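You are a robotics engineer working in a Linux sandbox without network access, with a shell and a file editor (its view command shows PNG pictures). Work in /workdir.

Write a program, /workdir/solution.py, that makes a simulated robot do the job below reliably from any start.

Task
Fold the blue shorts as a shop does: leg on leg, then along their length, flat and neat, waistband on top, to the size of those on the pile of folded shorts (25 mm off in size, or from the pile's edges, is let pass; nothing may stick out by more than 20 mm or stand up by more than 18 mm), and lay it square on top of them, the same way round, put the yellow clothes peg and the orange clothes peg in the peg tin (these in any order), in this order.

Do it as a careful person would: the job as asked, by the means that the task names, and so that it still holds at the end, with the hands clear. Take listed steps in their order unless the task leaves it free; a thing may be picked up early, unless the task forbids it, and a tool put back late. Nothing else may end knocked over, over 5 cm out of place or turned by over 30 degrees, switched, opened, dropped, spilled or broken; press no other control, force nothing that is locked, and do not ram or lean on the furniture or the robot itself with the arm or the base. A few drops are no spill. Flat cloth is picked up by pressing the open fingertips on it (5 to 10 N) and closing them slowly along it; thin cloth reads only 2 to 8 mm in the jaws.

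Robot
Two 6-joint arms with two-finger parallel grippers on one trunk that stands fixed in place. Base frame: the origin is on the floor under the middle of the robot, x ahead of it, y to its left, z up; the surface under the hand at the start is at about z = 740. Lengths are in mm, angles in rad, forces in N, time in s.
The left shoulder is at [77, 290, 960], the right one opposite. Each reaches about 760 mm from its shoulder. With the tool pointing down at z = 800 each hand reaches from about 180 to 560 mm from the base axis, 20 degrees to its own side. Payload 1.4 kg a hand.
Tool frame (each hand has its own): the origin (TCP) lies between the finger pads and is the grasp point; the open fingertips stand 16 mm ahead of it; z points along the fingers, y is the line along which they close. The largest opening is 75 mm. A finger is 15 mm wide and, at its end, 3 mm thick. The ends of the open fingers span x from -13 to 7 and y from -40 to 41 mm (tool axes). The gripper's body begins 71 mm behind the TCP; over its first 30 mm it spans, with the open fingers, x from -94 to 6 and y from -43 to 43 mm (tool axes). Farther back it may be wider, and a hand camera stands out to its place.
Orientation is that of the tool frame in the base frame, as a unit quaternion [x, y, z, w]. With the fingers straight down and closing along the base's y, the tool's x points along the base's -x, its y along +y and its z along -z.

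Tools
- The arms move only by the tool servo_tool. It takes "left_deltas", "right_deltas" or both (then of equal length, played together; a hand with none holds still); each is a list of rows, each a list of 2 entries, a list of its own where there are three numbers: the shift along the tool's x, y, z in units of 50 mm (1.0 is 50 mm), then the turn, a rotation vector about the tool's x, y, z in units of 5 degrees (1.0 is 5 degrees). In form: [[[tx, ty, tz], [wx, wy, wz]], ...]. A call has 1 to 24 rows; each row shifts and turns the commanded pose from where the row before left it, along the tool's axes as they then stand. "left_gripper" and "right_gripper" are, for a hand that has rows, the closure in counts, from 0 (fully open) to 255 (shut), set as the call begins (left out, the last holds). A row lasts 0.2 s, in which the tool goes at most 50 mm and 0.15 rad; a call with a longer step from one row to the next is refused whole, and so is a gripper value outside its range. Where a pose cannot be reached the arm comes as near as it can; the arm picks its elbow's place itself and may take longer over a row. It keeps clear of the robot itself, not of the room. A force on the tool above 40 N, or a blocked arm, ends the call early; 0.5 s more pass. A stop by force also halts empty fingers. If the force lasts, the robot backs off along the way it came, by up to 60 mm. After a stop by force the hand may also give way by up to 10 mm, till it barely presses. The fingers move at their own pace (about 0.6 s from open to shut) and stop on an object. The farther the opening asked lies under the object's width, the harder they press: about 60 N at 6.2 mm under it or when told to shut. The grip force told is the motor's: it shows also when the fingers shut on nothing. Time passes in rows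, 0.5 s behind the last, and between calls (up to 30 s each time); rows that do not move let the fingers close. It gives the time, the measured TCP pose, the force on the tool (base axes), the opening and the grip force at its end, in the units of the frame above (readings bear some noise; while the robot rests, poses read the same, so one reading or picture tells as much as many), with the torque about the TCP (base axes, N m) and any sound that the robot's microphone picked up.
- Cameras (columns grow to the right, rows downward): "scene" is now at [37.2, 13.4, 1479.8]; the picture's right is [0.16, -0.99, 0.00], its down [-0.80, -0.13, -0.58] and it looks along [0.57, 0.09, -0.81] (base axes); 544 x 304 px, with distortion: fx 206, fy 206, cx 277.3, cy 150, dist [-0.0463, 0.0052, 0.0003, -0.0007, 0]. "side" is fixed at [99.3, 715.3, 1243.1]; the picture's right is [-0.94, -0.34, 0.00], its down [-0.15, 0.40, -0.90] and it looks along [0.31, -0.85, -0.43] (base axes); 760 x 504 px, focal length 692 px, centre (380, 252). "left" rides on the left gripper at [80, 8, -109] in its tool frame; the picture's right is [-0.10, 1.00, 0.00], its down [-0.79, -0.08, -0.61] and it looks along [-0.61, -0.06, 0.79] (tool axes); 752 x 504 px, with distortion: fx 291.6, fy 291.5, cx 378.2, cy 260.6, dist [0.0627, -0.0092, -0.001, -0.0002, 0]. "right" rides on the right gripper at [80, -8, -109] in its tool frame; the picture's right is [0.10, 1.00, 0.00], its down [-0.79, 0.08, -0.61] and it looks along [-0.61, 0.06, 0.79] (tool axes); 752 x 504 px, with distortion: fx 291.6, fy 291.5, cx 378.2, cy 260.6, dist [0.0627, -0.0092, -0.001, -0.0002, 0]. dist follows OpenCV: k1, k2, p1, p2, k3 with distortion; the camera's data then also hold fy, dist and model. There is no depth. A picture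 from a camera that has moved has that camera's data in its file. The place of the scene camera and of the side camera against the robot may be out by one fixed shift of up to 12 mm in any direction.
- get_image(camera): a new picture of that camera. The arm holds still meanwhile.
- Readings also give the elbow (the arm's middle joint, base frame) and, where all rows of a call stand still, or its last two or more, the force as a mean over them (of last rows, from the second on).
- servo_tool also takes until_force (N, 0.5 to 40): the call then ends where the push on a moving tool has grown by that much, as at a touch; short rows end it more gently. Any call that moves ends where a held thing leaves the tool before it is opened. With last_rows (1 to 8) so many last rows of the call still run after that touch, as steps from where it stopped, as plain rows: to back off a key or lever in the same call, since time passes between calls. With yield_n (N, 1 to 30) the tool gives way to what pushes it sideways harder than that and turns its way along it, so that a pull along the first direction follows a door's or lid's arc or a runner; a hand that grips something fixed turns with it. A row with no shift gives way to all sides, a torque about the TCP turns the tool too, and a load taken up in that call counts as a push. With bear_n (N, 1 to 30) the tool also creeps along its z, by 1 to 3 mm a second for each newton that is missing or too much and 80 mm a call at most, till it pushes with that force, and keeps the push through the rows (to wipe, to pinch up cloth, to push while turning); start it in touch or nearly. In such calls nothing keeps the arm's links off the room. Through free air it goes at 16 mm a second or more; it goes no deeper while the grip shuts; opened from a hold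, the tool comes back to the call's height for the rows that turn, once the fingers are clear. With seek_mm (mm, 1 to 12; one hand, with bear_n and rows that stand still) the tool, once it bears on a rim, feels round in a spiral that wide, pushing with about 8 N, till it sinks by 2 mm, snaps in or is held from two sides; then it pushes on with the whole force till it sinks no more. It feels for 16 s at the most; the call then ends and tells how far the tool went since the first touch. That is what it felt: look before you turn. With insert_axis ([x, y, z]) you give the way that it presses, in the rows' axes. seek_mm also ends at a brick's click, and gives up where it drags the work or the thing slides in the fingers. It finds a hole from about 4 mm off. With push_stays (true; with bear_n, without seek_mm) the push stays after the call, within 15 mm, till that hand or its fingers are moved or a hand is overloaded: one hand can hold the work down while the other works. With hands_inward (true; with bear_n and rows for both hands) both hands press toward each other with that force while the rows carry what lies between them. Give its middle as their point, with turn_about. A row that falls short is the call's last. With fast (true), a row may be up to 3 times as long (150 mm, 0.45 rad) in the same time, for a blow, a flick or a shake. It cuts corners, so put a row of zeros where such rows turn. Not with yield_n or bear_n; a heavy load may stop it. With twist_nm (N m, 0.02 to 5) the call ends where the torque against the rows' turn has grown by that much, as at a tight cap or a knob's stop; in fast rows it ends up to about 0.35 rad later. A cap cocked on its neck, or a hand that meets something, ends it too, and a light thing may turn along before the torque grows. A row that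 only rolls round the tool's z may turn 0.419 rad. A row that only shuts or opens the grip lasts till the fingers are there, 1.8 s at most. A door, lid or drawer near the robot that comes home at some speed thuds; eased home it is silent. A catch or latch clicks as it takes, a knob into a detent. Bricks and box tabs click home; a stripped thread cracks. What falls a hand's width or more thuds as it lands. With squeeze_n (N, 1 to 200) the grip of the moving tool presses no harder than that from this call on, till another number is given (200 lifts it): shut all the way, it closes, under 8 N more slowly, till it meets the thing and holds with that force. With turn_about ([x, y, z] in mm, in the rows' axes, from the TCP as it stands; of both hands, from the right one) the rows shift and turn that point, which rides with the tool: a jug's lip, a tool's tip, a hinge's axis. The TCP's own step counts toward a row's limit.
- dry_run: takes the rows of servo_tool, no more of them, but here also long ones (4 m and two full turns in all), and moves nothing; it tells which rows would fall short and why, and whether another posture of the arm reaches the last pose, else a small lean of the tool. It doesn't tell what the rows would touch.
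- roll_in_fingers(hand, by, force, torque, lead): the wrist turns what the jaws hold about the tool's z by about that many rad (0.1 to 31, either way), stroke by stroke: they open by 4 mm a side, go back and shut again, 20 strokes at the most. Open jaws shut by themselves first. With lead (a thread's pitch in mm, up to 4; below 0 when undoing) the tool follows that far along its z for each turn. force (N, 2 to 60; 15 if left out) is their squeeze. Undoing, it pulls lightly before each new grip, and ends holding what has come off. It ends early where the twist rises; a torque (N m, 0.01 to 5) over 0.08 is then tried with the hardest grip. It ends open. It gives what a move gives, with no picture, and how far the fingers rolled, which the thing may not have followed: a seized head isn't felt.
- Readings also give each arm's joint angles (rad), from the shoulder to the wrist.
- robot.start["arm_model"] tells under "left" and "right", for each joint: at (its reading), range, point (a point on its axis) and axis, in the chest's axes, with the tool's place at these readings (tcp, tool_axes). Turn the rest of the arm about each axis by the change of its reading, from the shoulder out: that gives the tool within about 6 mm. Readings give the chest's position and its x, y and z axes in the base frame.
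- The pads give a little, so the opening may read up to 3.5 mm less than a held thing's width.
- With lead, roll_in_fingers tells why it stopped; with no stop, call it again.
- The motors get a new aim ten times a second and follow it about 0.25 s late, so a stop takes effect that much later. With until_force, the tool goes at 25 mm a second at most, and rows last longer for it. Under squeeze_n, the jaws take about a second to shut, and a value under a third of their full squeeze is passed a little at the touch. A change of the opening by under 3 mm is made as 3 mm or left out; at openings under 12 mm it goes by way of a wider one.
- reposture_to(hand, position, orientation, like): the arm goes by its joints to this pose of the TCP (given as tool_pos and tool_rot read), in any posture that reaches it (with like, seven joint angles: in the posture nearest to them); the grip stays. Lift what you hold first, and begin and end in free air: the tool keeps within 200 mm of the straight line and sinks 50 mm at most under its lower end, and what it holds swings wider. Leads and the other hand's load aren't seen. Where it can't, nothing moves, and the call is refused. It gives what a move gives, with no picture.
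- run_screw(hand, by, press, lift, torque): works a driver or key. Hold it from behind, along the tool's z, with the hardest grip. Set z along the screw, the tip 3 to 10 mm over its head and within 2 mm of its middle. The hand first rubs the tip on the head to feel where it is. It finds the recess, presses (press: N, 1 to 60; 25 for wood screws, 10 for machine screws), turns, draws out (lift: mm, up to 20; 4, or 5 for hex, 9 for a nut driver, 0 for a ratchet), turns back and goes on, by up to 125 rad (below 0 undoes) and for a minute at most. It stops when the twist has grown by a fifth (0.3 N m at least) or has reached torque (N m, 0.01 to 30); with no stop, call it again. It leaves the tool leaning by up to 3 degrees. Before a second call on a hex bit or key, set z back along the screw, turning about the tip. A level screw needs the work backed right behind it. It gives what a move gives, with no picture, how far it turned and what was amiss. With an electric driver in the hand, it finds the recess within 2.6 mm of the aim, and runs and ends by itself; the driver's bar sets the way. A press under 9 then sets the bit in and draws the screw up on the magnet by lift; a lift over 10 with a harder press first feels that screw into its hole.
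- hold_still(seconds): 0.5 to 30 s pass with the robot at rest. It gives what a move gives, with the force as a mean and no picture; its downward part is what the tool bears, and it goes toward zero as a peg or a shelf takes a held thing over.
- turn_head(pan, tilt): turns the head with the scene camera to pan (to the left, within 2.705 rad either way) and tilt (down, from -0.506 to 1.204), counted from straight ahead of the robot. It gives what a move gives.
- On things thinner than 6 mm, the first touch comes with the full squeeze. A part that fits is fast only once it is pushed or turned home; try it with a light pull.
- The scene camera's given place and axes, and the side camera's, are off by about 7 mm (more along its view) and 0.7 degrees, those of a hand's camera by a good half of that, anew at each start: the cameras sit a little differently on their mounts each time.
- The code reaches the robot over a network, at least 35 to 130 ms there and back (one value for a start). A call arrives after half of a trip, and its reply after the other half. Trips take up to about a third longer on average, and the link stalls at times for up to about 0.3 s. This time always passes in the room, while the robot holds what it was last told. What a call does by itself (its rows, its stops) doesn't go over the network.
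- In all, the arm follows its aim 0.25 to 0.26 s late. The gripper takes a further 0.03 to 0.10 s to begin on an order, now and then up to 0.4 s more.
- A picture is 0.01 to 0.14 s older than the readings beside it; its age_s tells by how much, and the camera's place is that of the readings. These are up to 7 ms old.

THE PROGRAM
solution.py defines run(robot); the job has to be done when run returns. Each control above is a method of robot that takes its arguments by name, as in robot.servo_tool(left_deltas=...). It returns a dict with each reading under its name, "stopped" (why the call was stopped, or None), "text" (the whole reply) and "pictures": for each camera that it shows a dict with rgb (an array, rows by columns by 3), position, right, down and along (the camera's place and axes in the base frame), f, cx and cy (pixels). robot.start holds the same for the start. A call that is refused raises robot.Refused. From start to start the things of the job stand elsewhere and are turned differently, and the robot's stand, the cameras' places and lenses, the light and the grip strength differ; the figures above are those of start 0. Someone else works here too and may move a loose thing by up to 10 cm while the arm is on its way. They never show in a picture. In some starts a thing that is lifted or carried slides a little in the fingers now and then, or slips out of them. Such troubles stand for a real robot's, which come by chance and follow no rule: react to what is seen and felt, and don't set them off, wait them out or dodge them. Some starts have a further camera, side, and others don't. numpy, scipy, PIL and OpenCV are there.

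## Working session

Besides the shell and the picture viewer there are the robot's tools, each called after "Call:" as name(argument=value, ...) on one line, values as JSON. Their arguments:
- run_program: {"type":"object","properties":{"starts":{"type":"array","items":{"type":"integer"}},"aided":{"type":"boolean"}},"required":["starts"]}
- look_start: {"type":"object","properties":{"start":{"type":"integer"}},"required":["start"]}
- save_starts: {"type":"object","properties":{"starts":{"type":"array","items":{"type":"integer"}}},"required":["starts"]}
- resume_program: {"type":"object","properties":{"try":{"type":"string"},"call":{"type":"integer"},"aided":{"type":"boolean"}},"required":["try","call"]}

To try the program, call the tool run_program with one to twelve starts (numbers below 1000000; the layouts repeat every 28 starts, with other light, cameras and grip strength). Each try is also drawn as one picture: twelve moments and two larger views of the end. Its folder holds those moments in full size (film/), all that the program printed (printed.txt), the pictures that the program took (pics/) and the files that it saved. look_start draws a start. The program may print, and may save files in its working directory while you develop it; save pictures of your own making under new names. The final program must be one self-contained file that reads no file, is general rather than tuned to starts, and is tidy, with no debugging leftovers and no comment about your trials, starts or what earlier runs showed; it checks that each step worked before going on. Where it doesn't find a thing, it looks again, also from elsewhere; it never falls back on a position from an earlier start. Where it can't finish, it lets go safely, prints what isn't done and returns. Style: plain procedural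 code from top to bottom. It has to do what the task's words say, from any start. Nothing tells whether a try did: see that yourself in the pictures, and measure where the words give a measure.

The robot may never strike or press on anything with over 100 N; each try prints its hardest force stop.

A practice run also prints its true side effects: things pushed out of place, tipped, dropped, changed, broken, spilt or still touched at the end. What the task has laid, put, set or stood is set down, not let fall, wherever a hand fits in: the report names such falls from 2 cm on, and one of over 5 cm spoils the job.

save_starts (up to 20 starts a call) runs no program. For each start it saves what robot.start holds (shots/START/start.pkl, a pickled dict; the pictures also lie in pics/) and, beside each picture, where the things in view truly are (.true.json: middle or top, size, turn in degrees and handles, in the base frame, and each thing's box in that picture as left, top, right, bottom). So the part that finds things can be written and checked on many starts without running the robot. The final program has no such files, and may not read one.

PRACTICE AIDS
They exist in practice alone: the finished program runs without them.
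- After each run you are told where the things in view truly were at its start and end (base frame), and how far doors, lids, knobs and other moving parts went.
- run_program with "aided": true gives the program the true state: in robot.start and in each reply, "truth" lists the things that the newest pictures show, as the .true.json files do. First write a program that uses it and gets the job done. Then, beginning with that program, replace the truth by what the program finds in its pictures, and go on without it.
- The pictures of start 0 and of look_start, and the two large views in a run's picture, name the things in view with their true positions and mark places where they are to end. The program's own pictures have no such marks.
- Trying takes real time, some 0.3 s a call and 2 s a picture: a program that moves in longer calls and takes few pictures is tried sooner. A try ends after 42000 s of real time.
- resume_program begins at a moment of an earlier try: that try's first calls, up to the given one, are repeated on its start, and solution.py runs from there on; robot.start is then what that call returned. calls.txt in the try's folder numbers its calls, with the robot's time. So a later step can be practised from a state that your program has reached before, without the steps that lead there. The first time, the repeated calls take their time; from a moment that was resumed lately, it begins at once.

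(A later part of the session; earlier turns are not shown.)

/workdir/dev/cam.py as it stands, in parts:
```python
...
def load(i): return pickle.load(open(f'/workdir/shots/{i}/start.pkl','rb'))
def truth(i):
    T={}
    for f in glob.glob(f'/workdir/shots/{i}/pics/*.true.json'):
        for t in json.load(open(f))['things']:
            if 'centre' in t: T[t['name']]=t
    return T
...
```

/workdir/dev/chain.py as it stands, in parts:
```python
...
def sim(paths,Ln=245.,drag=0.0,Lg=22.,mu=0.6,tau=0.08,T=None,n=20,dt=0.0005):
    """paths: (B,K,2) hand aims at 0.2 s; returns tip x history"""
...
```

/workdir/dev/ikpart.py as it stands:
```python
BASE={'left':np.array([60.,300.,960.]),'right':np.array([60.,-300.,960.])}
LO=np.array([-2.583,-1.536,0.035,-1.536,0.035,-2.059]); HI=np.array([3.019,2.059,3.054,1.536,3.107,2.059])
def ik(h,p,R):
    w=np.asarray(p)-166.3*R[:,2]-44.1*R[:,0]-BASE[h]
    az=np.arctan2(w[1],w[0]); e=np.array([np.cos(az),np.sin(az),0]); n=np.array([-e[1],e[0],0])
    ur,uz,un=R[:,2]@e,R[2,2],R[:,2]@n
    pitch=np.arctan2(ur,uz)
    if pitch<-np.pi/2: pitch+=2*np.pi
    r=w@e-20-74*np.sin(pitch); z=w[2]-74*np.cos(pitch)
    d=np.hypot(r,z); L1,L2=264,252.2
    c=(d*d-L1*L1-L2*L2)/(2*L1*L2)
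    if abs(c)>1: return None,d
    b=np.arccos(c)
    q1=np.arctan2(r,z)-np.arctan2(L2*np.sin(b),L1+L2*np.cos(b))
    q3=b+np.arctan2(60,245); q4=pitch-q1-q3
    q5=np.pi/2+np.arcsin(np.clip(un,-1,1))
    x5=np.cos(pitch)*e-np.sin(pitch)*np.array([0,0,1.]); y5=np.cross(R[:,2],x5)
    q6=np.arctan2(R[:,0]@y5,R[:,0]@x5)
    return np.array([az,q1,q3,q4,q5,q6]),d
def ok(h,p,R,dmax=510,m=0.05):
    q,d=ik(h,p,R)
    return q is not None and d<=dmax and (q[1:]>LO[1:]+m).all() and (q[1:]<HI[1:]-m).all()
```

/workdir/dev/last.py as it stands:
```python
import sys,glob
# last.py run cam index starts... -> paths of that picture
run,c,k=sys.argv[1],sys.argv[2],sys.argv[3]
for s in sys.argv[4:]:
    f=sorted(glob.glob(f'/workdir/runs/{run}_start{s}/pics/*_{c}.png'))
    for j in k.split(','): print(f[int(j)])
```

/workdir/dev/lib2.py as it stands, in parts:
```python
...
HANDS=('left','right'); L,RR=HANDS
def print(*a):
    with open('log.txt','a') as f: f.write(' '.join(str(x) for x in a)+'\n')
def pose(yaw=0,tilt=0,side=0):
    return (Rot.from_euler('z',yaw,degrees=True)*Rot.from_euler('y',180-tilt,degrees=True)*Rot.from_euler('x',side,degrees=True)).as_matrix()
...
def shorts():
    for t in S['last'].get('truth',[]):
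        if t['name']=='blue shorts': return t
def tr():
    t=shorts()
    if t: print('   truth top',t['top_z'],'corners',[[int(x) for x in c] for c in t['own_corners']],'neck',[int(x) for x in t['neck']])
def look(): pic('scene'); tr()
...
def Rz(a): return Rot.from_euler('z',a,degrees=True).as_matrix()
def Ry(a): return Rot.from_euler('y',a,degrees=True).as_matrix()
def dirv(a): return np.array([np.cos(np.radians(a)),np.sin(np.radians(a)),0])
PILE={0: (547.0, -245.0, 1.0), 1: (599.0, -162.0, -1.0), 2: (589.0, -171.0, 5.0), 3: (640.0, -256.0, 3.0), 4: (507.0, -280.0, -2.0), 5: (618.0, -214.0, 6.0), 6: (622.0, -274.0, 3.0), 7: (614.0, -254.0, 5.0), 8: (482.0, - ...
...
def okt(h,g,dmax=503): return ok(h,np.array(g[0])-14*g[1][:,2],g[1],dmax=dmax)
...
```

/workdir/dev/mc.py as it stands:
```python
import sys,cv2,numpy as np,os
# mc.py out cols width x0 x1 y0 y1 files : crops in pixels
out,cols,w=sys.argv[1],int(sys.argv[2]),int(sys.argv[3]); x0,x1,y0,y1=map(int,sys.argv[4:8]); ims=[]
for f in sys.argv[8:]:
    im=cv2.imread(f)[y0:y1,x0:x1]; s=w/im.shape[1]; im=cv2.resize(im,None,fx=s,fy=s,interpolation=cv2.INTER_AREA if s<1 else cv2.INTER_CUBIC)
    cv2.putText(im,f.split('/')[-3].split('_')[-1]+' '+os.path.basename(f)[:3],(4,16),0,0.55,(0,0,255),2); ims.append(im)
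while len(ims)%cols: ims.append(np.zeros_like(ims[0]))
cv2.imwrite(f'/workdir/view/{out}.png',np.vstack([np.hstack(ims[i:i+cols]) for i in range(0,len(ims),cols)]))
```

View /workdir/view/a.png

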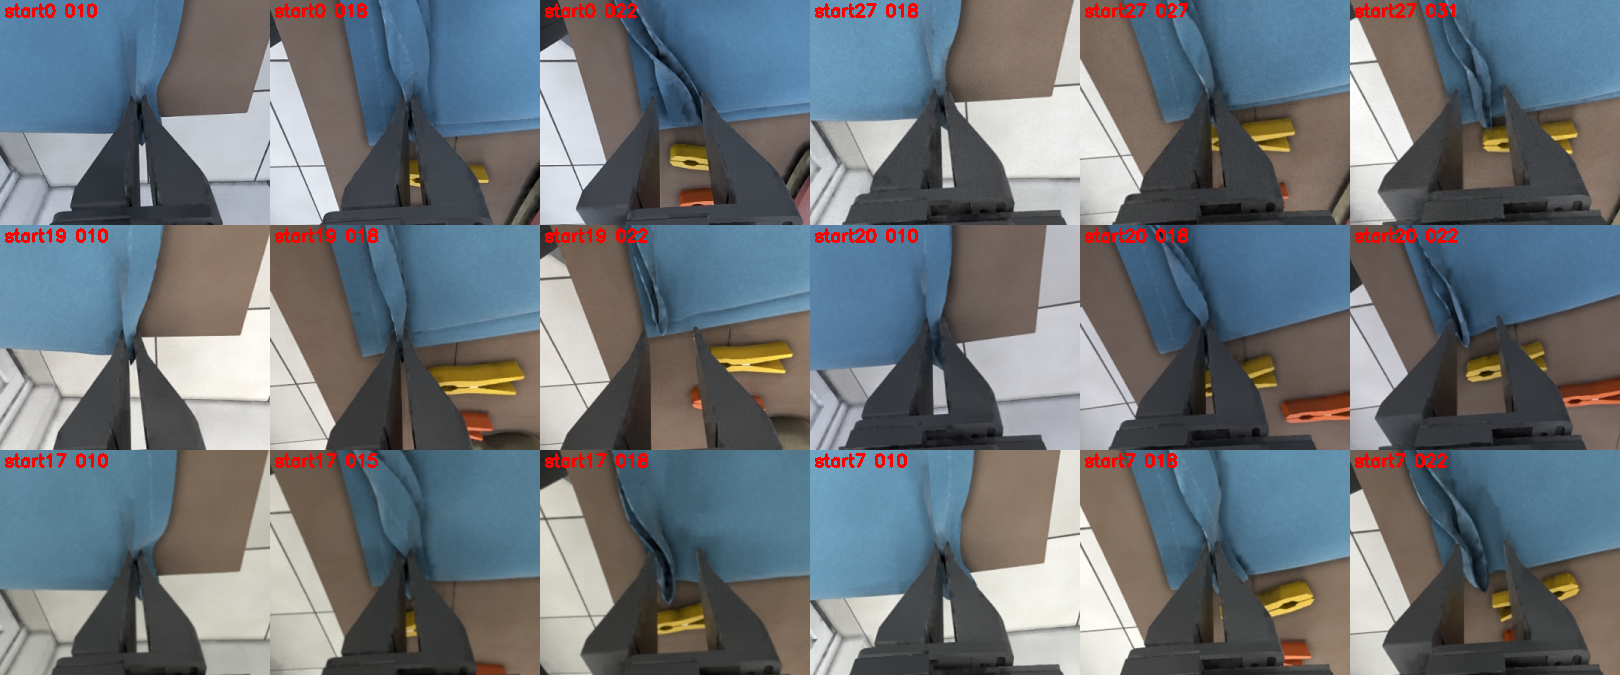

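```bash
cd /workdir; for s in 3 6 7 10 11 12 17 18 19 20 21 26; do echo "== $s"; grep -E "^start|^close |truth" runs/010_start$s/log.txt | cut -c1-160 | sed -n '1p;3,5p;$p'; done; cd dev; F=""; for s in 17 18 19 20 21 26; do F="$F $(python3 last.py 010 left 1,2,3 $s)"; done; python3 mc.py a 6 270 200 560 100 400 $F
```

```text
== 3
start 3 (40, 0, 0, 0, 6) (60, 15, 0)
close t=9.7 | l [289 505 742] d=[ 2  1 15] Fz=11.4 w=2.1
   truth top 782.0 corners [[268, -114, 742], [316, -84, 778], [731, 72, 749], [743, 18, 749]] neck [734, 211, 754]
   truth top 828.0 corners [[607, -392, 774], [641, -326, 782], [666, -226, 790], [660, -248, 779]] neck [633, -85, 748]
   truth top 815.0 corners [[615, -391, 774], [642, -328, 778], [733, -216, 787], [714, -244, 777]] neck [692, -76, 745]
== 6
start 6 (30, 3, 0, 0, 6) (75, 15, 0)
close t=10.5 | l [338 506 745] d=[ 3  1 18] Fz=11.4 w=2.3
   truth top 766.0 corners [[317, -113, 743], [358, -102, 762], [800, 56, 750], [793, 18, 749]] neck [783, 214, 743]
   truth top 848.0 corners [[602, -434, 776], [550, -432, 773], [674, -278, 799], [659, -294, 774]] neck [657, -108, 774]
   truth top 796.0 corners [[585, -435, 776], [533, -432, 778], [727, -257, 786], [685, -297, 775]] neck [698, -110, 768]
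== 7
start 7 (30, 8, 0, 0, 6) (60, 22, 0)
close t=13.8 | l [295 506 745] d=[ 9  0 18] Fz=12.4 w=2.4
   truth top 782.0 corners [[269, -115, 742], [325, -71, 748], [731, 29, 756], [743, 19, 748]] neck [733, 206, 760]
   truth top 851.0 corners [[750, -98, 776], [584, -346, 785], [670, -281, 800], [661, -78, 743]] neck [667, -109, 812]
   truth top 827.0 corners [[750, -89, 762], [571, -348, 785], [696, -277, 796], [660, -78, 742]] neck [684, -96, 805]
== 10
start 10 (40, 0, 1, 0, 6) (75, 22, 0)
close t=13.9 | l [337 459 743] d=[ 1  3 16] Fz=15.2 w=0.3
close t=26.1 | l [344 459 743] d=[ 2  4 16] Fz=14.2 w=0.9
   truth top 756.0 corners [[315, -158, 744], [323, 478, 741], [795, 359, 745], [794, -36, 749]] neck [795, 160, 743]
   truth top 824.0 corners [[494, -367, 741], [515, -90, 741], [668, -75, 742], [621, -380, 781]] neck [638, -195, 778]
== 11
start 11 (30, 3, 1, 0, 6) (60, 10, 0)
close t=11.3 | l [349 458 748] d=[16  4 21] Fz=15.9 w=2.3
   truth top 781.0 corners [[318, -163, 743], [365, -120, 774], [778, 1, 756], [793, -33, 749]] neck [781, 162, 751]
   truth top 847.0 corners [[443, -216, 741], [517, -410, 769], [563, -347, 788], [562, -133, 755]] neck [567, -174, 788]
   truth top 810.0 corners [[605, -223, 741], [652, -418, 744], [737, -356, 781], [712, -125, 746]] neck [745, -185, 775]
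== 12
start 12 (30, 8, 1, 0, 6) (75, 10, 0)
close t=10.1 | l [348 510 745] d=[ 9  7 18] Fz=9.6 w=1.8
   truth top 774.0 corners [[316, -113, 742], [323, -84, 774], [776, 25, 755], [793, 15, 748]] neck [781, 202, 762]
   truth top 840.0 corners [[607, -214, 773], [577, -392, 773], [626, -347, 785], [622, -132, 774]] neck [631, -167, 810]
   truth top 820.0 corners [[624, -210, 774], [575, -393, 774], [690, -333, 785], [636, -127, 772]] neck [677, -152, 780]
== 17
start 17 (40, 0, 0, 1, 6) (60, 15, 1)
close t=10.5 | l [289 505 743] d=[ 2  1 16] Fz=12.4 w=3.6
   truth top 773.0 corners [[247, -106, 742], [265, -99, 773], [722, 8, 757], [730, 4, 748]] neck [729, 193, 754]
   truth top 834.0 corners [[598, -427, 778], [585, -407, 780], [650, -317, 787], [618, -265, 773]] neck [643, -126, 789]
   truth top 816.0 corners [[584, -433, 782], [576, -413, 781], [723, -310, 775], [654, -259, 775]] neck [714, -120, 784]
== 18
start 18 (30, 3, 0, 1, 6) (75, 15, 1)
close t=15.3 | l [290 505 744] d=[ 5  2 17] Fz=10.5 w=6.8
   truth top 793.0 corners [[249, -109, 742], [264, -101, 772], [710, 51, 750], [730, 5, 749]] neck [726, 191, 761]
   truth top 850.0 corners [[627, -407, 770], [618, -379, 776], [693, -263, 794], [693, -265, 778]] neck [680, -77, 788]
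   truth top 796.0 corners [[619, -408, 770], [612, -381, 777], [719, -261, 795], [712, -265, 777]] neck [711, -75, 781]
== 19
start 19 (30, 8, 0, 1, 6) (60, 22, 1)
close t=13.7 | l [292 561 734] d=[2 8 7] Fz=1.9 w=0.0
close t=25.1 | l [298 560 737] d=[ 2 11 10] Fz=2.1 w=1.2
   truth top 756.0 corners [[254, -50, 744], [278, 583, 728], [746, 456, 745], [736, 61, 749]] neck [741, 256, 743]
   truth top 836.0 corners [[631, -340, 774], [584, -28, 742], [696, -27, 741], [709, -276, 774]] neck [660, -129, 773]
== 20
start 20 (40, 0, 1, 1, 6) (75, 22, 1)
close t=11.5 | l [294 557 747] d=[ 7  6 20] Fz=9.9 w=5.5
   truth top 768.0 corners [[259, -53, 742], [299, -59, 765], [733, 46, 749], [739, 64, 747]] neck [735, 237, 763]
   truth top 854.0 corners [[580, -396, 774], [542, -359, 772], [669, -293, 783], [672, -254, 774]] neck [688, -105, 793]
   truth top 827.0 corners [[550, -388, 782], [522, -348, 769], [754, -293, 776], [706, -262, 773]] neck [753, -102, 789]
== 21
start 21 (30, 3, 1, 1, 6) (60, 10, 1)
close t=10.5 | l [341 508 744] d=[ 9  2 17] Fz=11.9 w=0.0
close t=18.7 | l [352 509 745] d=[13  6 18] Fz=10.8 w=2.6
   truth top 770.0 corners [[304, -107, 742], [347, -115, 755], [760, -33, 743], [785, 9, 748]] neck [778, 156, 765]
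   truth top 806.0 corners [[592, -429, 788], [604, -406, 776], [663, -341, 779], [675, -279, 773]] neck [681, -154, 788]
== 26
start 26 (30, 8, 1, 1, 6) (75, 10, 1)
close t=11.8 | l [351 458 747] d=[11  6 20] Fz=15.4 w=3.5
   truth top 772.0 corners [[301, -168, 743], [340, -160, 772], [775, -22, 753], [780, -45, 748]] neck [772, 150, 745]
   truth top 853.0 corners [[537, -197, 773], [494, -421, 771], [597, -367, 778], [670, -220, 776]] neck [617, -178, 803]
   truth top 822.0 corners [[591, -200, 773], [495, -423, 771], [710, -354, 774], [683, -202, 773]] neck [712, -165, 792]
```

View /workdir/view/a.png

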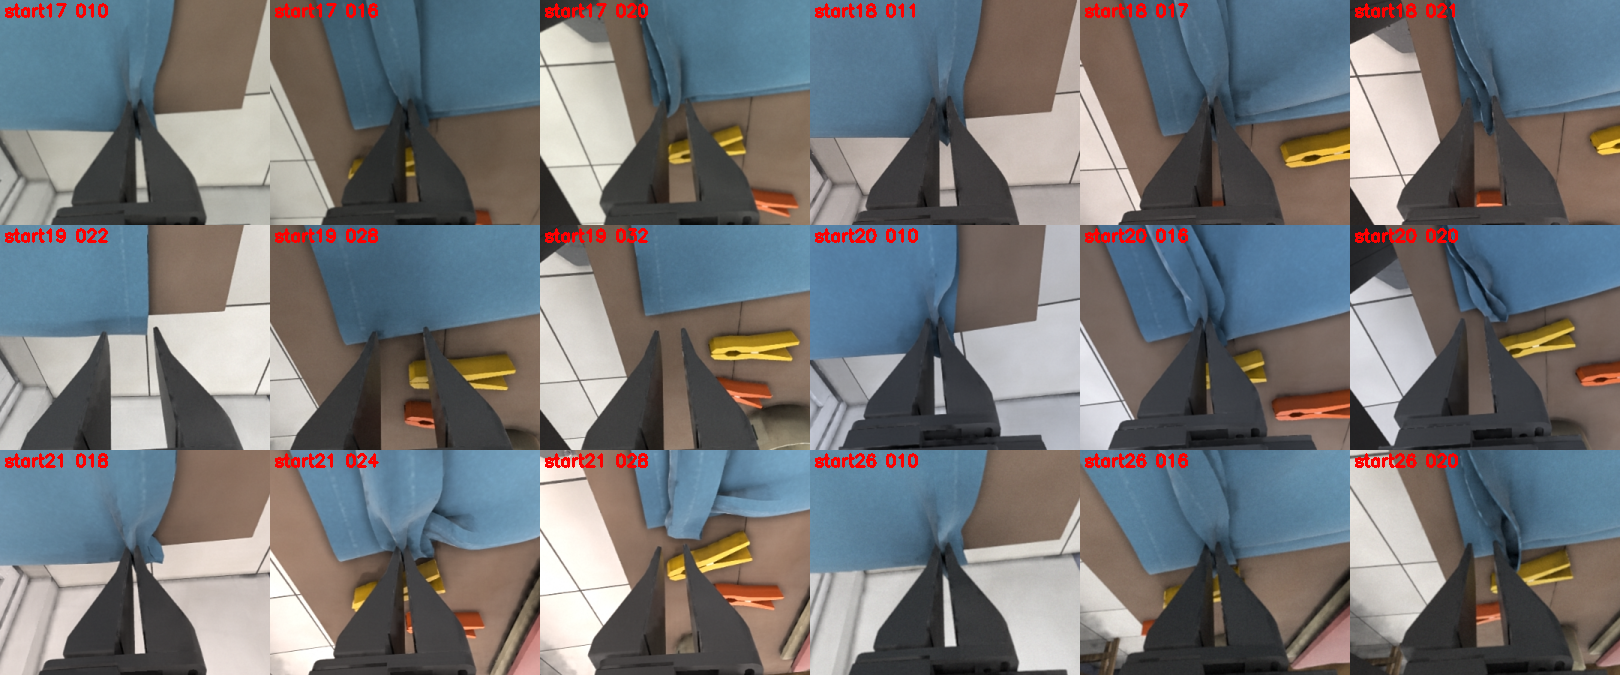

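```bash
cd /workdir/dev; cat mock.py; python3 - <<'E'
import pickle,numpy as np
from cam import *
lay=pickle.load(open('lay.pkl','rb'))
print(type(lay)); 
exec(open('lib2.py').read().replace('def print','def print_')); exec(open('ikpart.py').read())
for i in range(28):
    T=truth(i); l=lay[i]
    s=f"{i:2d} "
    c=np.array(T['blue shorts']['own_corners']) if 'blue shorts' in T else None
    if c is not None: s+=f"x0 {c[0][0]:.0f} y0 {(c[0][1]+c[1][1])/2:.0f} "
    if i in PILE:
        px,py,ya=PILE[i]; s+=f"pile {px:.0f},{py:.0f},{ya:.0f} "
        for n in T:
            if 'peg' in n:
                d=np.array(T[n]['centre'][:2])-[px-139,py]; s+=f"| {n[:7]} {d.round()} "
    print(s)
print(T.keys()); print(T['peg tin']); print(T['yellow clothes peg'])
E
```

```text
"""kinematic stand-in for the robot: checks row limits and reach"""
import sys,os,copy,glob,importlib.util,numpy as np
from scipy.spatial.transform import Rotation as Rot
import cam, ik as IK
class Refused(Exception): pass
class Mock:
    Refused=Refused
    def __init__(s,i,scene=None):
        s.i=i; s.start=cam.load(i); s.start['truth']=list(cam.truth(i).values()); s.t=0; s.n=0; s.np=0; s.warn=[]
        s.P={h:(np.array(s.start[h+'_tool_pos'],float),Rot.from_quat(s.start[h+'_tool_rot']).as_matrix()) for h in IK.BASE}
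        s.w={h:75. for h in IK.BASE}; s.scene=scene; s.trace=[]
    def reply(s):
        r={k:v for k,v in s.start.items() if k!='pictures'}; r['pictures']={}; r['stopped']=None; r['text']=''; r['time_s']=round(s.t,1)
        for h,(p,R) in s.P.items():
            q=p.copy(); q[2]+=max(0,744-(p+14*R[:,2])[2])
            r[h+'_tool_pos']=q.tolist(); r[h+'_tool_rot']=Rot.from_matrix(R).as_quat().tolist(); r[h+'_grip_width']=max(s.w[h],s.held(h))
        return r
    def held(s,h): return 7.
    def servo_tool(s,**k):
        s.n+=1; n=None
        for h in s.P:
            rows=k.get(h+'_deltas')
            if h+'_gripper' in k:
                assert rows and 0<=k[h+'_gripper']<=255; s.w[h]=75*(1-k[h+'_gripper']/255)
            if not rows: continue
            assert 1<=len(rows)<=24 and n in (None,len(rows)); n=len(rows)
            for j,(t,w) in enumerate(rows):
                t=np.array(t)*50; w=np.radians(np.array(w)*5); m=3 if k.get('fast') else 1
                assert np.linalg.norm(t)<=50.001*m and np.linalg.norm(w)<=0.15001*m,(s.n,t,w)
                p,R=s.P[h]; s.P[h]=p,R=p+R@t,R@Rot.from_rotvec(w).as_matrix(); s.trace.append((s.n,h,p,R))
                if not IK.ok(h,p,R,dmax=512,m=0.0):
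                    q,d=IK.ik(h,p,R); w=f'call {s.n} {h} row {j} p={p.round()} d={d:.0f} q={None if q is None else q.round(2)}'
                    if not s.warn or s.warn[-1].split()[:3]!=w.split()[:3]: s.warn.append(w)
        s.t+=0.2*n+0.6; return s.reply()
    def turn_head(s,**k): s.n+=1; s.t+=1; return s.reply()
    def hold_still(s,seconds): s.n+=1; s.t+=seconds; return s.reply()
    def dry_run(s,**k): return {'text':''}
    def get_image(s,camera):
        s.n+=1; s.np+=1; r=s.reply(); r['pictures']={camera:s.scene if (camera=='scene' and s.scene) else s.start['pictures'][camera]}; return r
def module(path='/workdir/solution.py'):
    sp=importlib.util.spec_from_file_location('sol',path); m=importlib.util.module_from_spec(sp); sp.loader.exec_module(m); return m
if __name__=='__main__':
    os.makedirs('/tmp/mock',exist_ok=True); os.chdir('/tmp/mock')
    for i in map(int,sys.argv[1:]):
        open('log.txt','w'); r=Mock(i); module().run(r); print(i,'t',round(r.t),'calls',r.n,'pics',r.np,*r.warn,sep=' | ' if r.warn else ' ')
        t=open('log.txt').read()
        if 'Traceback' in t: print(t[t.find('Traceback'):])
<class 'dict'>
 0 x0 265 y0 260 pile 547,-245,1 | yellow  [-83. 147.] | orange  [-75.  85.] | peg tin [-84.  -4.] 
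 1 x0 265 y0 310 pile 599,-162,-1 | yellow  [-90. 116.] | orange  [-107.   43.] | peg tin [-133.  -78.] 
 2 x0 265 y0 310 pile 589,-171,5 | yellow  [-164.  141.] | orange  [-188.   57.] | peg tin [-99. -72.] 
 3 x0 265 y0 210 pile 640,-256,3 | yellow  [-256.   67.] | orange  [-115.   59.] | peg tin [-98. -73.] 
 4 x0 215 y0 210 pile 507,-280,-2 | yellow  [-96. 122.] | orange  [-128.   58.] | peg tin [-107.  -63.] 
 5 x0 265 y0 260 pile 618,-214,6 | yellow  [-161.  130.] | orange  [-179.   72.] | peg tin [-112.  -53.] 
 6 x0 315 y0 210 pile 622,-274,3 | yellow  [-187.  111.] | orange  [-94. 110.] | peg tin [-125.  -55.] 
 7 x0 265 y0 210 pile 614,-254,5 | yellow  [-130.  119.] | orange  [-126.   52.] | peg tin [-112.  -64.] 
 8 x0 165 y0 210 pile 482,-279,-1 | yellow  [-132.  118.] | orange  [-85.   9.] | peg tin [-114.  -81.] 
 9 x0 215 y0 210 pile 614,-248,2 | yellow  [-219.  113.] | orange  [-112.   80.] | peg tin [-131. -109.] 
10 x0 315 y0 160 pile 683,-305,3 | yellow  [-167.  122.] | orange  [-224.   49.] | peg tin [-101.   17.] 
11 x0 315 y0 160 pile 659,-338,-3 | yellow  [-138.  146.] | orange  [-118.   69.] | peg tin [-115.  -50.] 
12 x0 315 y0 210 pile 598,-293,3 | yellow  [-88. 144.] | orange  [-105.   72.] | peg tin [-82. -42.] 
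13 x0 265 y0 260 pile 565,-228,4 | yellow  [-118.  154.] | orange  [-118.   98.] | peg tin [-86. -35.] 
14 x0 265 y0 310 
15 x0 215 y0 210 pile 509,-272,0 | yellow  [-87. 126.] | orange  [-122.   65.] | peg tin [-108.  -77.] 
16 x0 315 y0 210 
17 x0 265 y0 210 pile 622,-278,3 | yellow  [-190.  124.] | orange  [-122.   34.] | peg tin [-145.  -79.] 
18 x0 265 y0 210 pile 621,-246,3 | yellow  [-83. 118.] | orange  [-197.   31.] | peg tin [-101.  -77.] 
19 x0 265 y0 260 pile 630,-233,-2 | yellow  [-144.  142.] | orange  [-154.   80.] | peg tin [-87. -13.] 
20 x0 265 y0 260 pile 662,-234,-5 | yellow  [-202.  138.] | orange  [-117.   82.] | peg tin [-188.  -47.] 
21 x0 315 y0 210 pile 611,-267,2 | yellow  [-121.  124.] | orange  [-80.  62.] | peg tin [-119.  -64.] 
22 x0 265 y0 210 pile 550,-271,2 | yellow  [-107.  118.] | orange  [-67.  56.] | peg tin [-82. -83.] 
23 x0 215 y0 260 pile 519,-234,3 | yellow  [-67. 159.] | orange  [-135.   75.] | peg tin [-133.  -43.] 
24 x0 265 y0 360 
25 x0 265 y0 310 pile 630,-174,4 | yellow  [-65.  86.] | orange  [-200.  138.] | peg tin [-126.  -66.] 
26 x0 315 y0 160 pile 614,-321,-1 | yellow  [-121.  129.] | orange  [-159.   59.] | peg tin [-92. -50.] 
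27 x0 265 y0 210 pile 571,-278,0 | yellow  [-106.  148.] | orange  [-101.   56.] | peg tin [-98. -59.] 
dict_keys(['blue shorts', 'yellow clothes peg', 'orange clothes peg', 'peg tin', 'folded red shorts', 'folded beige shorts', 'red stopper', 'green stopper', 'mustard lid', 'cruet post', 'mustard pot'])
{'name': 'peg tin', 'centre': [334.0, -337.0, 765.0], 'size': [104.0, 104.0, 50.0], 'yaw': -116.0, 'tilt': 0, 'foot_top_z': [740.0, 790.0], 'box': [10, 169, 143, 259]}
{'name': 'yellow clothes peg', 'centre': [326.0, -130.0, 748.0], 'size': [76.0, 23.0, 17.0], 'yaw': -4.0, 'tilt': 0, 'foot_top_z': [740.0, 757.0], 'box': [221, 159, 261, 220]}
```

```bash
cd /workdir; grep -h SWING runs/010_start*/log.txt | sort -k5,5 -k2,3 | cut -c7-150; grep -h "^far" runs/010_start*/log.txt | cut -c1-8 | tr '\n' ' '; cat dev/chain.py
```

```text
(100, 0, 40, 'a') rows 6 dt 1.8 hem [50. 61.] waist [123. 122.] 104 z [773. 774. 787. 778.] w 5.7 3.9
(100, 0, 70, 'a') rows 6 dt 1.8 hem [-53. -55.] waist [101. 115.] 125 z [780. 783. 774. 773.] w 6.3 2.8
(100, 1, 40, 'a') rows 8 dt 2.1 hem [14. 82.] waist [136. 141.] 137 z [773. 781. 786. 767.] w 5.7 3.9
(100, 1, 70, 'a') rows 8 dt 2.2 hem [-52. -57.] waist [107. 122.] 134 z [783. 783. 775. 773.] w 6.3 2.8
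(160, 0, 40, 'a') rows 6 dt 1.8 hem [67. 29.] waist [139. 146.] 133 z [766. 773. 777. 759.] w 6.1 6.1
(160, 0, 70, 'a') rows 6 dt 1.8 hem [ -3. -33.] waist [ 96. 153.] 109 z [773. 783. 780. 748.] w 5.6 2.8
(160, 1, 40, 'a') rows 8 dt 2.3 hem [42. 16.] waist [148. 153.] 163 z [773. 773. 763. 742.] w 6.1 6.1
(160, 1, 70, 'a') rows 8 dt 2.4 hem [  2. -50.] waist [117. 121.] 87 z [774. 773. 786. 776.] w 7.0 5.5
(100, 0, 40, 'b') rows 6 dt 1.9 hem [64. 54.] waist [132. 114.] 108 z [768. 773. 784. 777.] w 5.5 3.9
(100, 0, 70, 'b') rows 6 dt 2.0 hem [33. 28.] waist [140. 130.] 111 z [741. 773. 751. 741.] w 6.4 5.8
(100, 1, 70, 'b') rows 8 dt 2.3 hem [28. 28.] waist [139. 139.] 137 z [741. 770. 758. 743.] w 6.4 5.6
(160, 0, 40, 'b') rows 6 dt 2.3 hem [91. 68.] waist [159.  71.] 169 z [747. 773. 744. 779.] w 5.4 5.8
(160, 0, 70, 'b') rows 6 dt 1.8 hem [82. 13.] waist [156. 139.] 118 z [764. 773. 760. 744.] w 7.0 5.5
(160, 1, 40, 'b') rows 8 dt 2.2 hem [-79.  31.] waist [143.  26.] 161 z [779. 774. 754. 742.] w 4.9 3.1
(160, 1, 70, 'b') rows 8 dt 2.1 hem [ 46. -57.] waist [160. 158.] 146 z [774. 774. 755. 745.] w 7.0 5.5
(100, 0, 40, 'c') rows 6 dt 1.7 hem [  39. -121.] waist [ 20. 104.] 55 z [773. 741. 742. 747.] w 2.4 3.4
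(100, 0, 70, 'c') rows 6 dt 1.8 hem [43. 15.] waist [120. 110.] 106 z [742. 773. 770. 752.] w 6.4 4.8
(100, 1, 40, 'c') rows 8 dt 2.4 hem [  19. -148.] waist [-32. 107.] 3 z [774. 744. 741. 751.] w 2.4 3.4
(100, 1, 70, 'c') rows 8 dt 2.2 hem [ -61. -100.] waist [ 49. 105.] 53 z [768. 742. 776. 773.] w 6.3 1.9
(160, 0, 40, 'c') rows 6 dt 1.8 hem [-30.  11.] waist [141. 121.] 140 z [774. 774. 748. 747.] w 4.9 3.1
(160, 1, 40, 'c') rows 8 dt 2.2 hem [100.  -0.] waist [144. 202.] 168 z [744. 775. 755. 748.] w 4.9 3.1
(160, 1, 70, 'c') rows 8 dt 2.2 hem [ 31. -28.] waist [ 94. 102.] 99 z [777. 774. 776. 776.] w 5.9 7.0
(100, 0, 40, 'd') rows 6 dt 1.8 hem [ 29. -65.] waist [ 48. 116.] 54 z [777. 745. 741. 745.] w 2.4 3.4
(100, 0, 70, 'd') rows 6 dt 2.0 hem [-98. -25.] waist [154.  32.] 42 z [742. 743. 741. 775.] w 6.5 1.9
(100, 1, 40, 'd') rows 8 dt 2.2 hem [-128.   54.] waist [130. -66.] 94 z [741. 776. 779. 741.] w 7.0 1.7
(100, 1, 70, 'd') rows 8 dt 2.2 hem [-64. -72.] waist [ 67. 103.] 72 z [762. 745. 770. 777.] w 6.5 1.9
(160, 0, 70, 'd') rows 6 dt 2.0 hem [46. -3.] waist [100. 100.] 106 z [784. 773. 779. 777.] w 5.9 7.0
(160, 1, 40, 'd') rows 8 dt 2.4 hem [69. 37.] waist [118. 125.] 129 z [770. 773. 771. 746.] w 7.0 6.0
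(160, 1, 70, 'd') rows 8 dt 2.3 hem [ 21. -54.] waist [77. 89.] 103 z [774. 774. 779. 777.] w 5.9 7.0
(100, 0, 40, 'e') rows 5 dt 1.6 hem [-136.   41.] waist [107. -74.] 46 z [742. 773. 774. 741.] w 6.7 1.7
(100, 1, 40, 'e') rows 7 dt 2.0 hem [-144.   48.] waist [ 35. -21.] 7 z [742. 773. 773. 742.] w 6.7 1.7
(100, 1, 70, 'e') rows 7 dt 2.0 hem [-151.  -13.] waist [ 80. -33.] 117 z [744. 774. 773. 781.] w 6.6 2.8
(160, 0, 40, 'e') rows 5 dt 1.7 hem [72.  6.] waist [ 65. -18.] 87 z [749. 783. 773. 781.] w 6.8 5.8
(160, 0, 70, 'e') rows 5 dt 1.8 hem [-121.    1.] waist [ 90. -32.] 124 z [784. 782. 773. 777.] w 5.9 2.8
(160, 1, 40, 'e') rows 7 dt 2.4 hem [90. 60.] waist [81.  2.] 72 z [741. 772. 773. 783.] w 6.5 5.1
(160, 1, 70, 'e') rows 7 dt 1.9 hem [-153.   -5.] waist [ 89. -49.] 89 z [783. 785. 773. 750.] w 5.9 2.8
far 30 e far 30 e far 135  far 130  far 155  far 155  far 115  far 150  far 85 e far 130  far 130  far 165  import numpy as np
def sim(paths,Ln=245.,drag=0.0,Lg=22.,mu=0.6,tau=0.08,T=None,n=20,dt=0.0005):
    """paths: (B,K,2) hand aims at 0.2 s; returns tip x history"""
    B,K,_=paths.shape; ds=Ln/n; g=9810.; T=T or 0.2*K+0.8
    X=np.zeros((B,n+1,2)); X[:,:,0]=paths[:,0,0,None]; X[:,:,1]=paths[:,0,1,None]-ds*np.arange(n+1)
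    V=np.zeros_like(X); h=paths[:,0].copy(); h1=h.copy(); kb=g*Lg**3/ds**4; ks=1.2e6; H=[]
    for s in range(int(T/dt)):
        t=s*dt/0.2; k=min(int(t),K-2); a=min(t-k,1); aim=paths[:,k]*(1-a)+paths[:,k+1]*a
        h1+=(aim-h1)*dt/tau; h+=(h1-h)*dt/tau
        A=np.zeros_like(X); A[...,1]=-g
        d=X[:,1:]-X[:,:-1]; l=np.linalg.norm(d,axis=2,keepdims=True); e=d/l
        f=(ks*(l-ds)+200*((V[:,1:]-V[:,:-1])*e).sum(2,keepdims=True))*e; A[:,:-1]+=f; A[:,1:]-=f
        c=kb*(X[:,2:]-2*X[:,1:-1]+X[:,:-2])+20*(V[:,2:]-2*V[:,1:-1]+V[:,:-2]); A[:,2:]-=c; A[:,1:-1]+=2*c; A[:,:-2]-=c
        A-=drag*V
        V+=A*dt; low=X[...,1]+V[...,1]*dt<0
        dv=np.where(low,-X[...,1]/dt-V[...,1],0); V[...,1]+=dv
        V[...,0]-=np.sign(V[...,0])*np.minimum(abs(V[...,0]),mu*abs(dv))
        X+=V*dt; V[:,0]=(h-X[:,0]+V[:,0]*dt)/dt; X[:,0]=h
        if s%100==0: H.append(X.copy())
    return np.array(H)
if __name__=='__main__':
    C=[]
    for D,pre in ((100,0),(100,1),(160,0),(160,1)):
      for c in (15,40):
        for z1 in (0,25,50):
          for z2,z3,x3 in ((50,50,0),(50,50,-30),(80,60,0),(80,60,-30),(100,60,0)):
            z=245+c; P=[(0,z),(-D/2,z),(-D,z)] if pre else [(-D,z)]*3
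            P+=[(-D/2,z),(0,z-z1),(0,z-z1-z2),(x3,z-z1-z2-z3)]
            zz=P[-1][1]; P+=[(x3-10*k,max(zz-30*k,60)) for k in (1,2)]
            C.append(((D,pre,c,z1,z2,z3,x3),P))
    paths=np.array([c[1] for c in C],float)
    R=[sim(paths,drag=d,tau=t)[-1,:,-1,0] for d,t in ((0.3,0.06),(2,0.06),(0.3,0.11),(2,0.11))]
    R=np.array(R).T
    for key in sorted({c[0][:2] for c in C}):
        idx=[i for i,c in enumerate(C) if c[0][:2]==key]
        for i in sorted(idx,key=lambda i:-R[i].min())[:4]: print(C[i][0],R[i].round())
```

```bash
cd /workdir/dev; cat > ch2.py <<'E'
import numpy as np, itertools
from chain import sim
PROF={'a':[(0,0),(0,-50),(0,-100),(-10,-135),(-30,-165)],'b':[(0,0),(0,-80),(0,-140),(-20,-170),(-40,-190)],
      'd':[(0,0),(0,0),(-10,-110),(-30,-180),(-50,-200)]}
DATA=[(100,40,'a',123,55),(160,40,'a',140,48),(100,70,'a',110,-54),(160,70,'a',115,-18),(100,40,'b',118,59),(100,70,'b',127,30),(160,40,'b',150,80),(160,70,'b',138,48),(160,70,'d',100,22)]
def P(D,c,p): 
    z=245+c; return [(-D,z),(-D/2,z)]+[(x,z+dz) for x,dz in PROF[p]]
paths=np.array([P(*d[:3]) for d in DATA],float)
print([d[3] for d in DATA],[d[4] for d in DATA])
for tau,drag in itertools.product((0.05,0.09,0.13),(0.5,3)):
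    W=sim(paths,Ln=245,drag=drag,tau=tau)[-1,:,-1,0]; G=sim(paths,Ln=169,n=14,drag=drag,tau=tau)[-1,:,-1,0]
    print(tau,drag,W.round(),G.round())
E
time python3 ch2.py
```

```text
[123, 140, 110, 115, 118, 127, 150, 138, 100] [55, 48, -54, -18, 59, 30, 80, 48, 22]
0.05 0.5 [65. 77. 49. 34. 42. 68. 85. 86. 53.] [-47. -45. -17.  -5.   2. -61.   0. -61. -86.]
0.05 3 [25. 51. 43. 65.  0. 30.  7. 53. 76.] [-17. -28. -21. -29.  19. -13.  27. -21. -29.]
0.09 0.5 [69. 79. 44. 40. 29. 48. 67. 83. 48.] [-34. -49.  -5.   4.  -9. -41. -16. -47. -73.]
0.09 3 [ 17.  32.  35.  52.  -9.  20. -11.  38.  57.] [-14. -23. -16. -21.   9. -10.  14. -17. -34.]
0.13 0.5 [42. 62. 30. 38. 20. 43. 41. 61. 41.] [-28. -39.  -7.   2. -16. -29. -26. -45. -59.]
0.13 3 [  7.  16.  21.  33. -13.  12. -20.  23.  36.] [-13. -20. -15. -16.   1. -13.   2. -19. -35.]
real	0m4.184s
user	0m4.231s
sys	0m0.024s
```

```bash
cd /workdir/dev; cat > /tmp/t.py <<'E'
exec(open('lib2.py').read().replace('def print','def print_')); exec(open('ikpart.py').read())
def far(v,vl,tl,ph,dy,dmax,h=L,B=None):
    px,py,yaw=PILE[v]; f=dirv(yaw); l=dirv(yaw+90)
    e=np.array([px,py,0])+(-139+32)*f+(158-vl)*l
    R=Rz(yaw+dy)@Ry(-ph)@(pose(-90,tl) if B is None else B)
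    return max([d for d in range(-50,300,5) if all(okt(h,(e+d*f+[0,0,z],R),dmax) for z in (1060,900))],default=-99)
for a in [(32,33,80,0,497),(22,33,80,0,510),(22,33,90,0,510),(22,33,70,0,510),(22,45,80,0,510),(22,20,80,0,510),(22,33,80,-15,510),(22,33,80,0,515)]:
    print(a,[far(v,*a) for v in (10,11,26,6,17,3,12,21,20,7,18,9,19,27,0,22)])
for hd,t in ((80,15),(90,15),(80,25),(90,25),(90,0),(90,35),(80,35)):
    print(hd,t,[far(v,245,0,80,0,505,RR,pose(hd,t)) for v in (10,11,26,6,17,3,12,21,20,7,18,9,19,27,0,22,1,25,8)])
E
python3 /tmp/t.py
```

```text
(32, 33, 80, 0, 497) [35, 30, 95, 135, 130, 135, 140, 155, 120, 165, 165, 165, 155, 180, 235, 210]
(22, 33, 80, 0, 510) [70, 60, 125, 165, 160, 160, 170, 180, 140, 195, 190, 195, 180, 210, 260, 240]
(22, 33, 90, 0, 510) [90, 80, 140, 185, 180, 180, 190, 200, 155, 215, 205, 210, 195, 225, 280, 260]
(22, 33, 70, 0, 510) [35, 30, 90, 135, 130, 135, 140, 150, 115, 165, 160, 165, 155, 180, 235, 210]
(22, 45, 80, 0, 510) [95, 80, 140, 180, 180, 175, 190, 195, 145, 210, 205, 205, 185, 220, 270, 255]
(22, 20, 80, 0, 510) [20, 25, 85, 125, 125, 130, 130, 145, 125, 160, 160, 165, 160, 175, 235, 205]
(22, 33, 80, -15, 510) [90, 80, 140, 180, 180, 175, 190, 195, 140, 210, 200, 205, 180, 220, 270, 255]
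(22, 33, 80, 0, 515) [80, 70, 130, 170, 170, 170, 180, 190, 145, 200, 195, 200, 185, 215, 270, 245]
80 15 [230, 255, 295, 295, 295, 280, 295, 295, 270, 295, 295, 295, 295, 295, 295, 295, 295, 290, 295]
90 15 [225, 255, 295, 295, 295, 275, 295, 295, 270, 295, 295, 295, 295, 295, 295, 295, 295, 285, 295]
80 25 [220, 250, 295, 290, 290, 275, 295, 295, 270, 295, 295, 295, 295, 295, 295, 295, 295, 285, 295]
90 25 [215, 245, 290, 285, 280, 270, 295, 295, 265, 290, 290, 295, 290, 295, 295, 295, 295, 280, 295]
90 0 [230, 255, 295, 295, 295, 275, 295, 295, 260, 295, 295, 295, 290, 295, 295, 295, 295, 280, 295]
90 35 [195, 225, 270, 265, 265, 250, 285, 280, 255, 275, 275, 280, 280, 295, 295, 295, 295, 270, 295]
80 35 [205, 240, 280, 275, 275, 260, 295, 290, 265, 285, 285, 290, 290, 295, 295, 295, 295, 280, 295]
```

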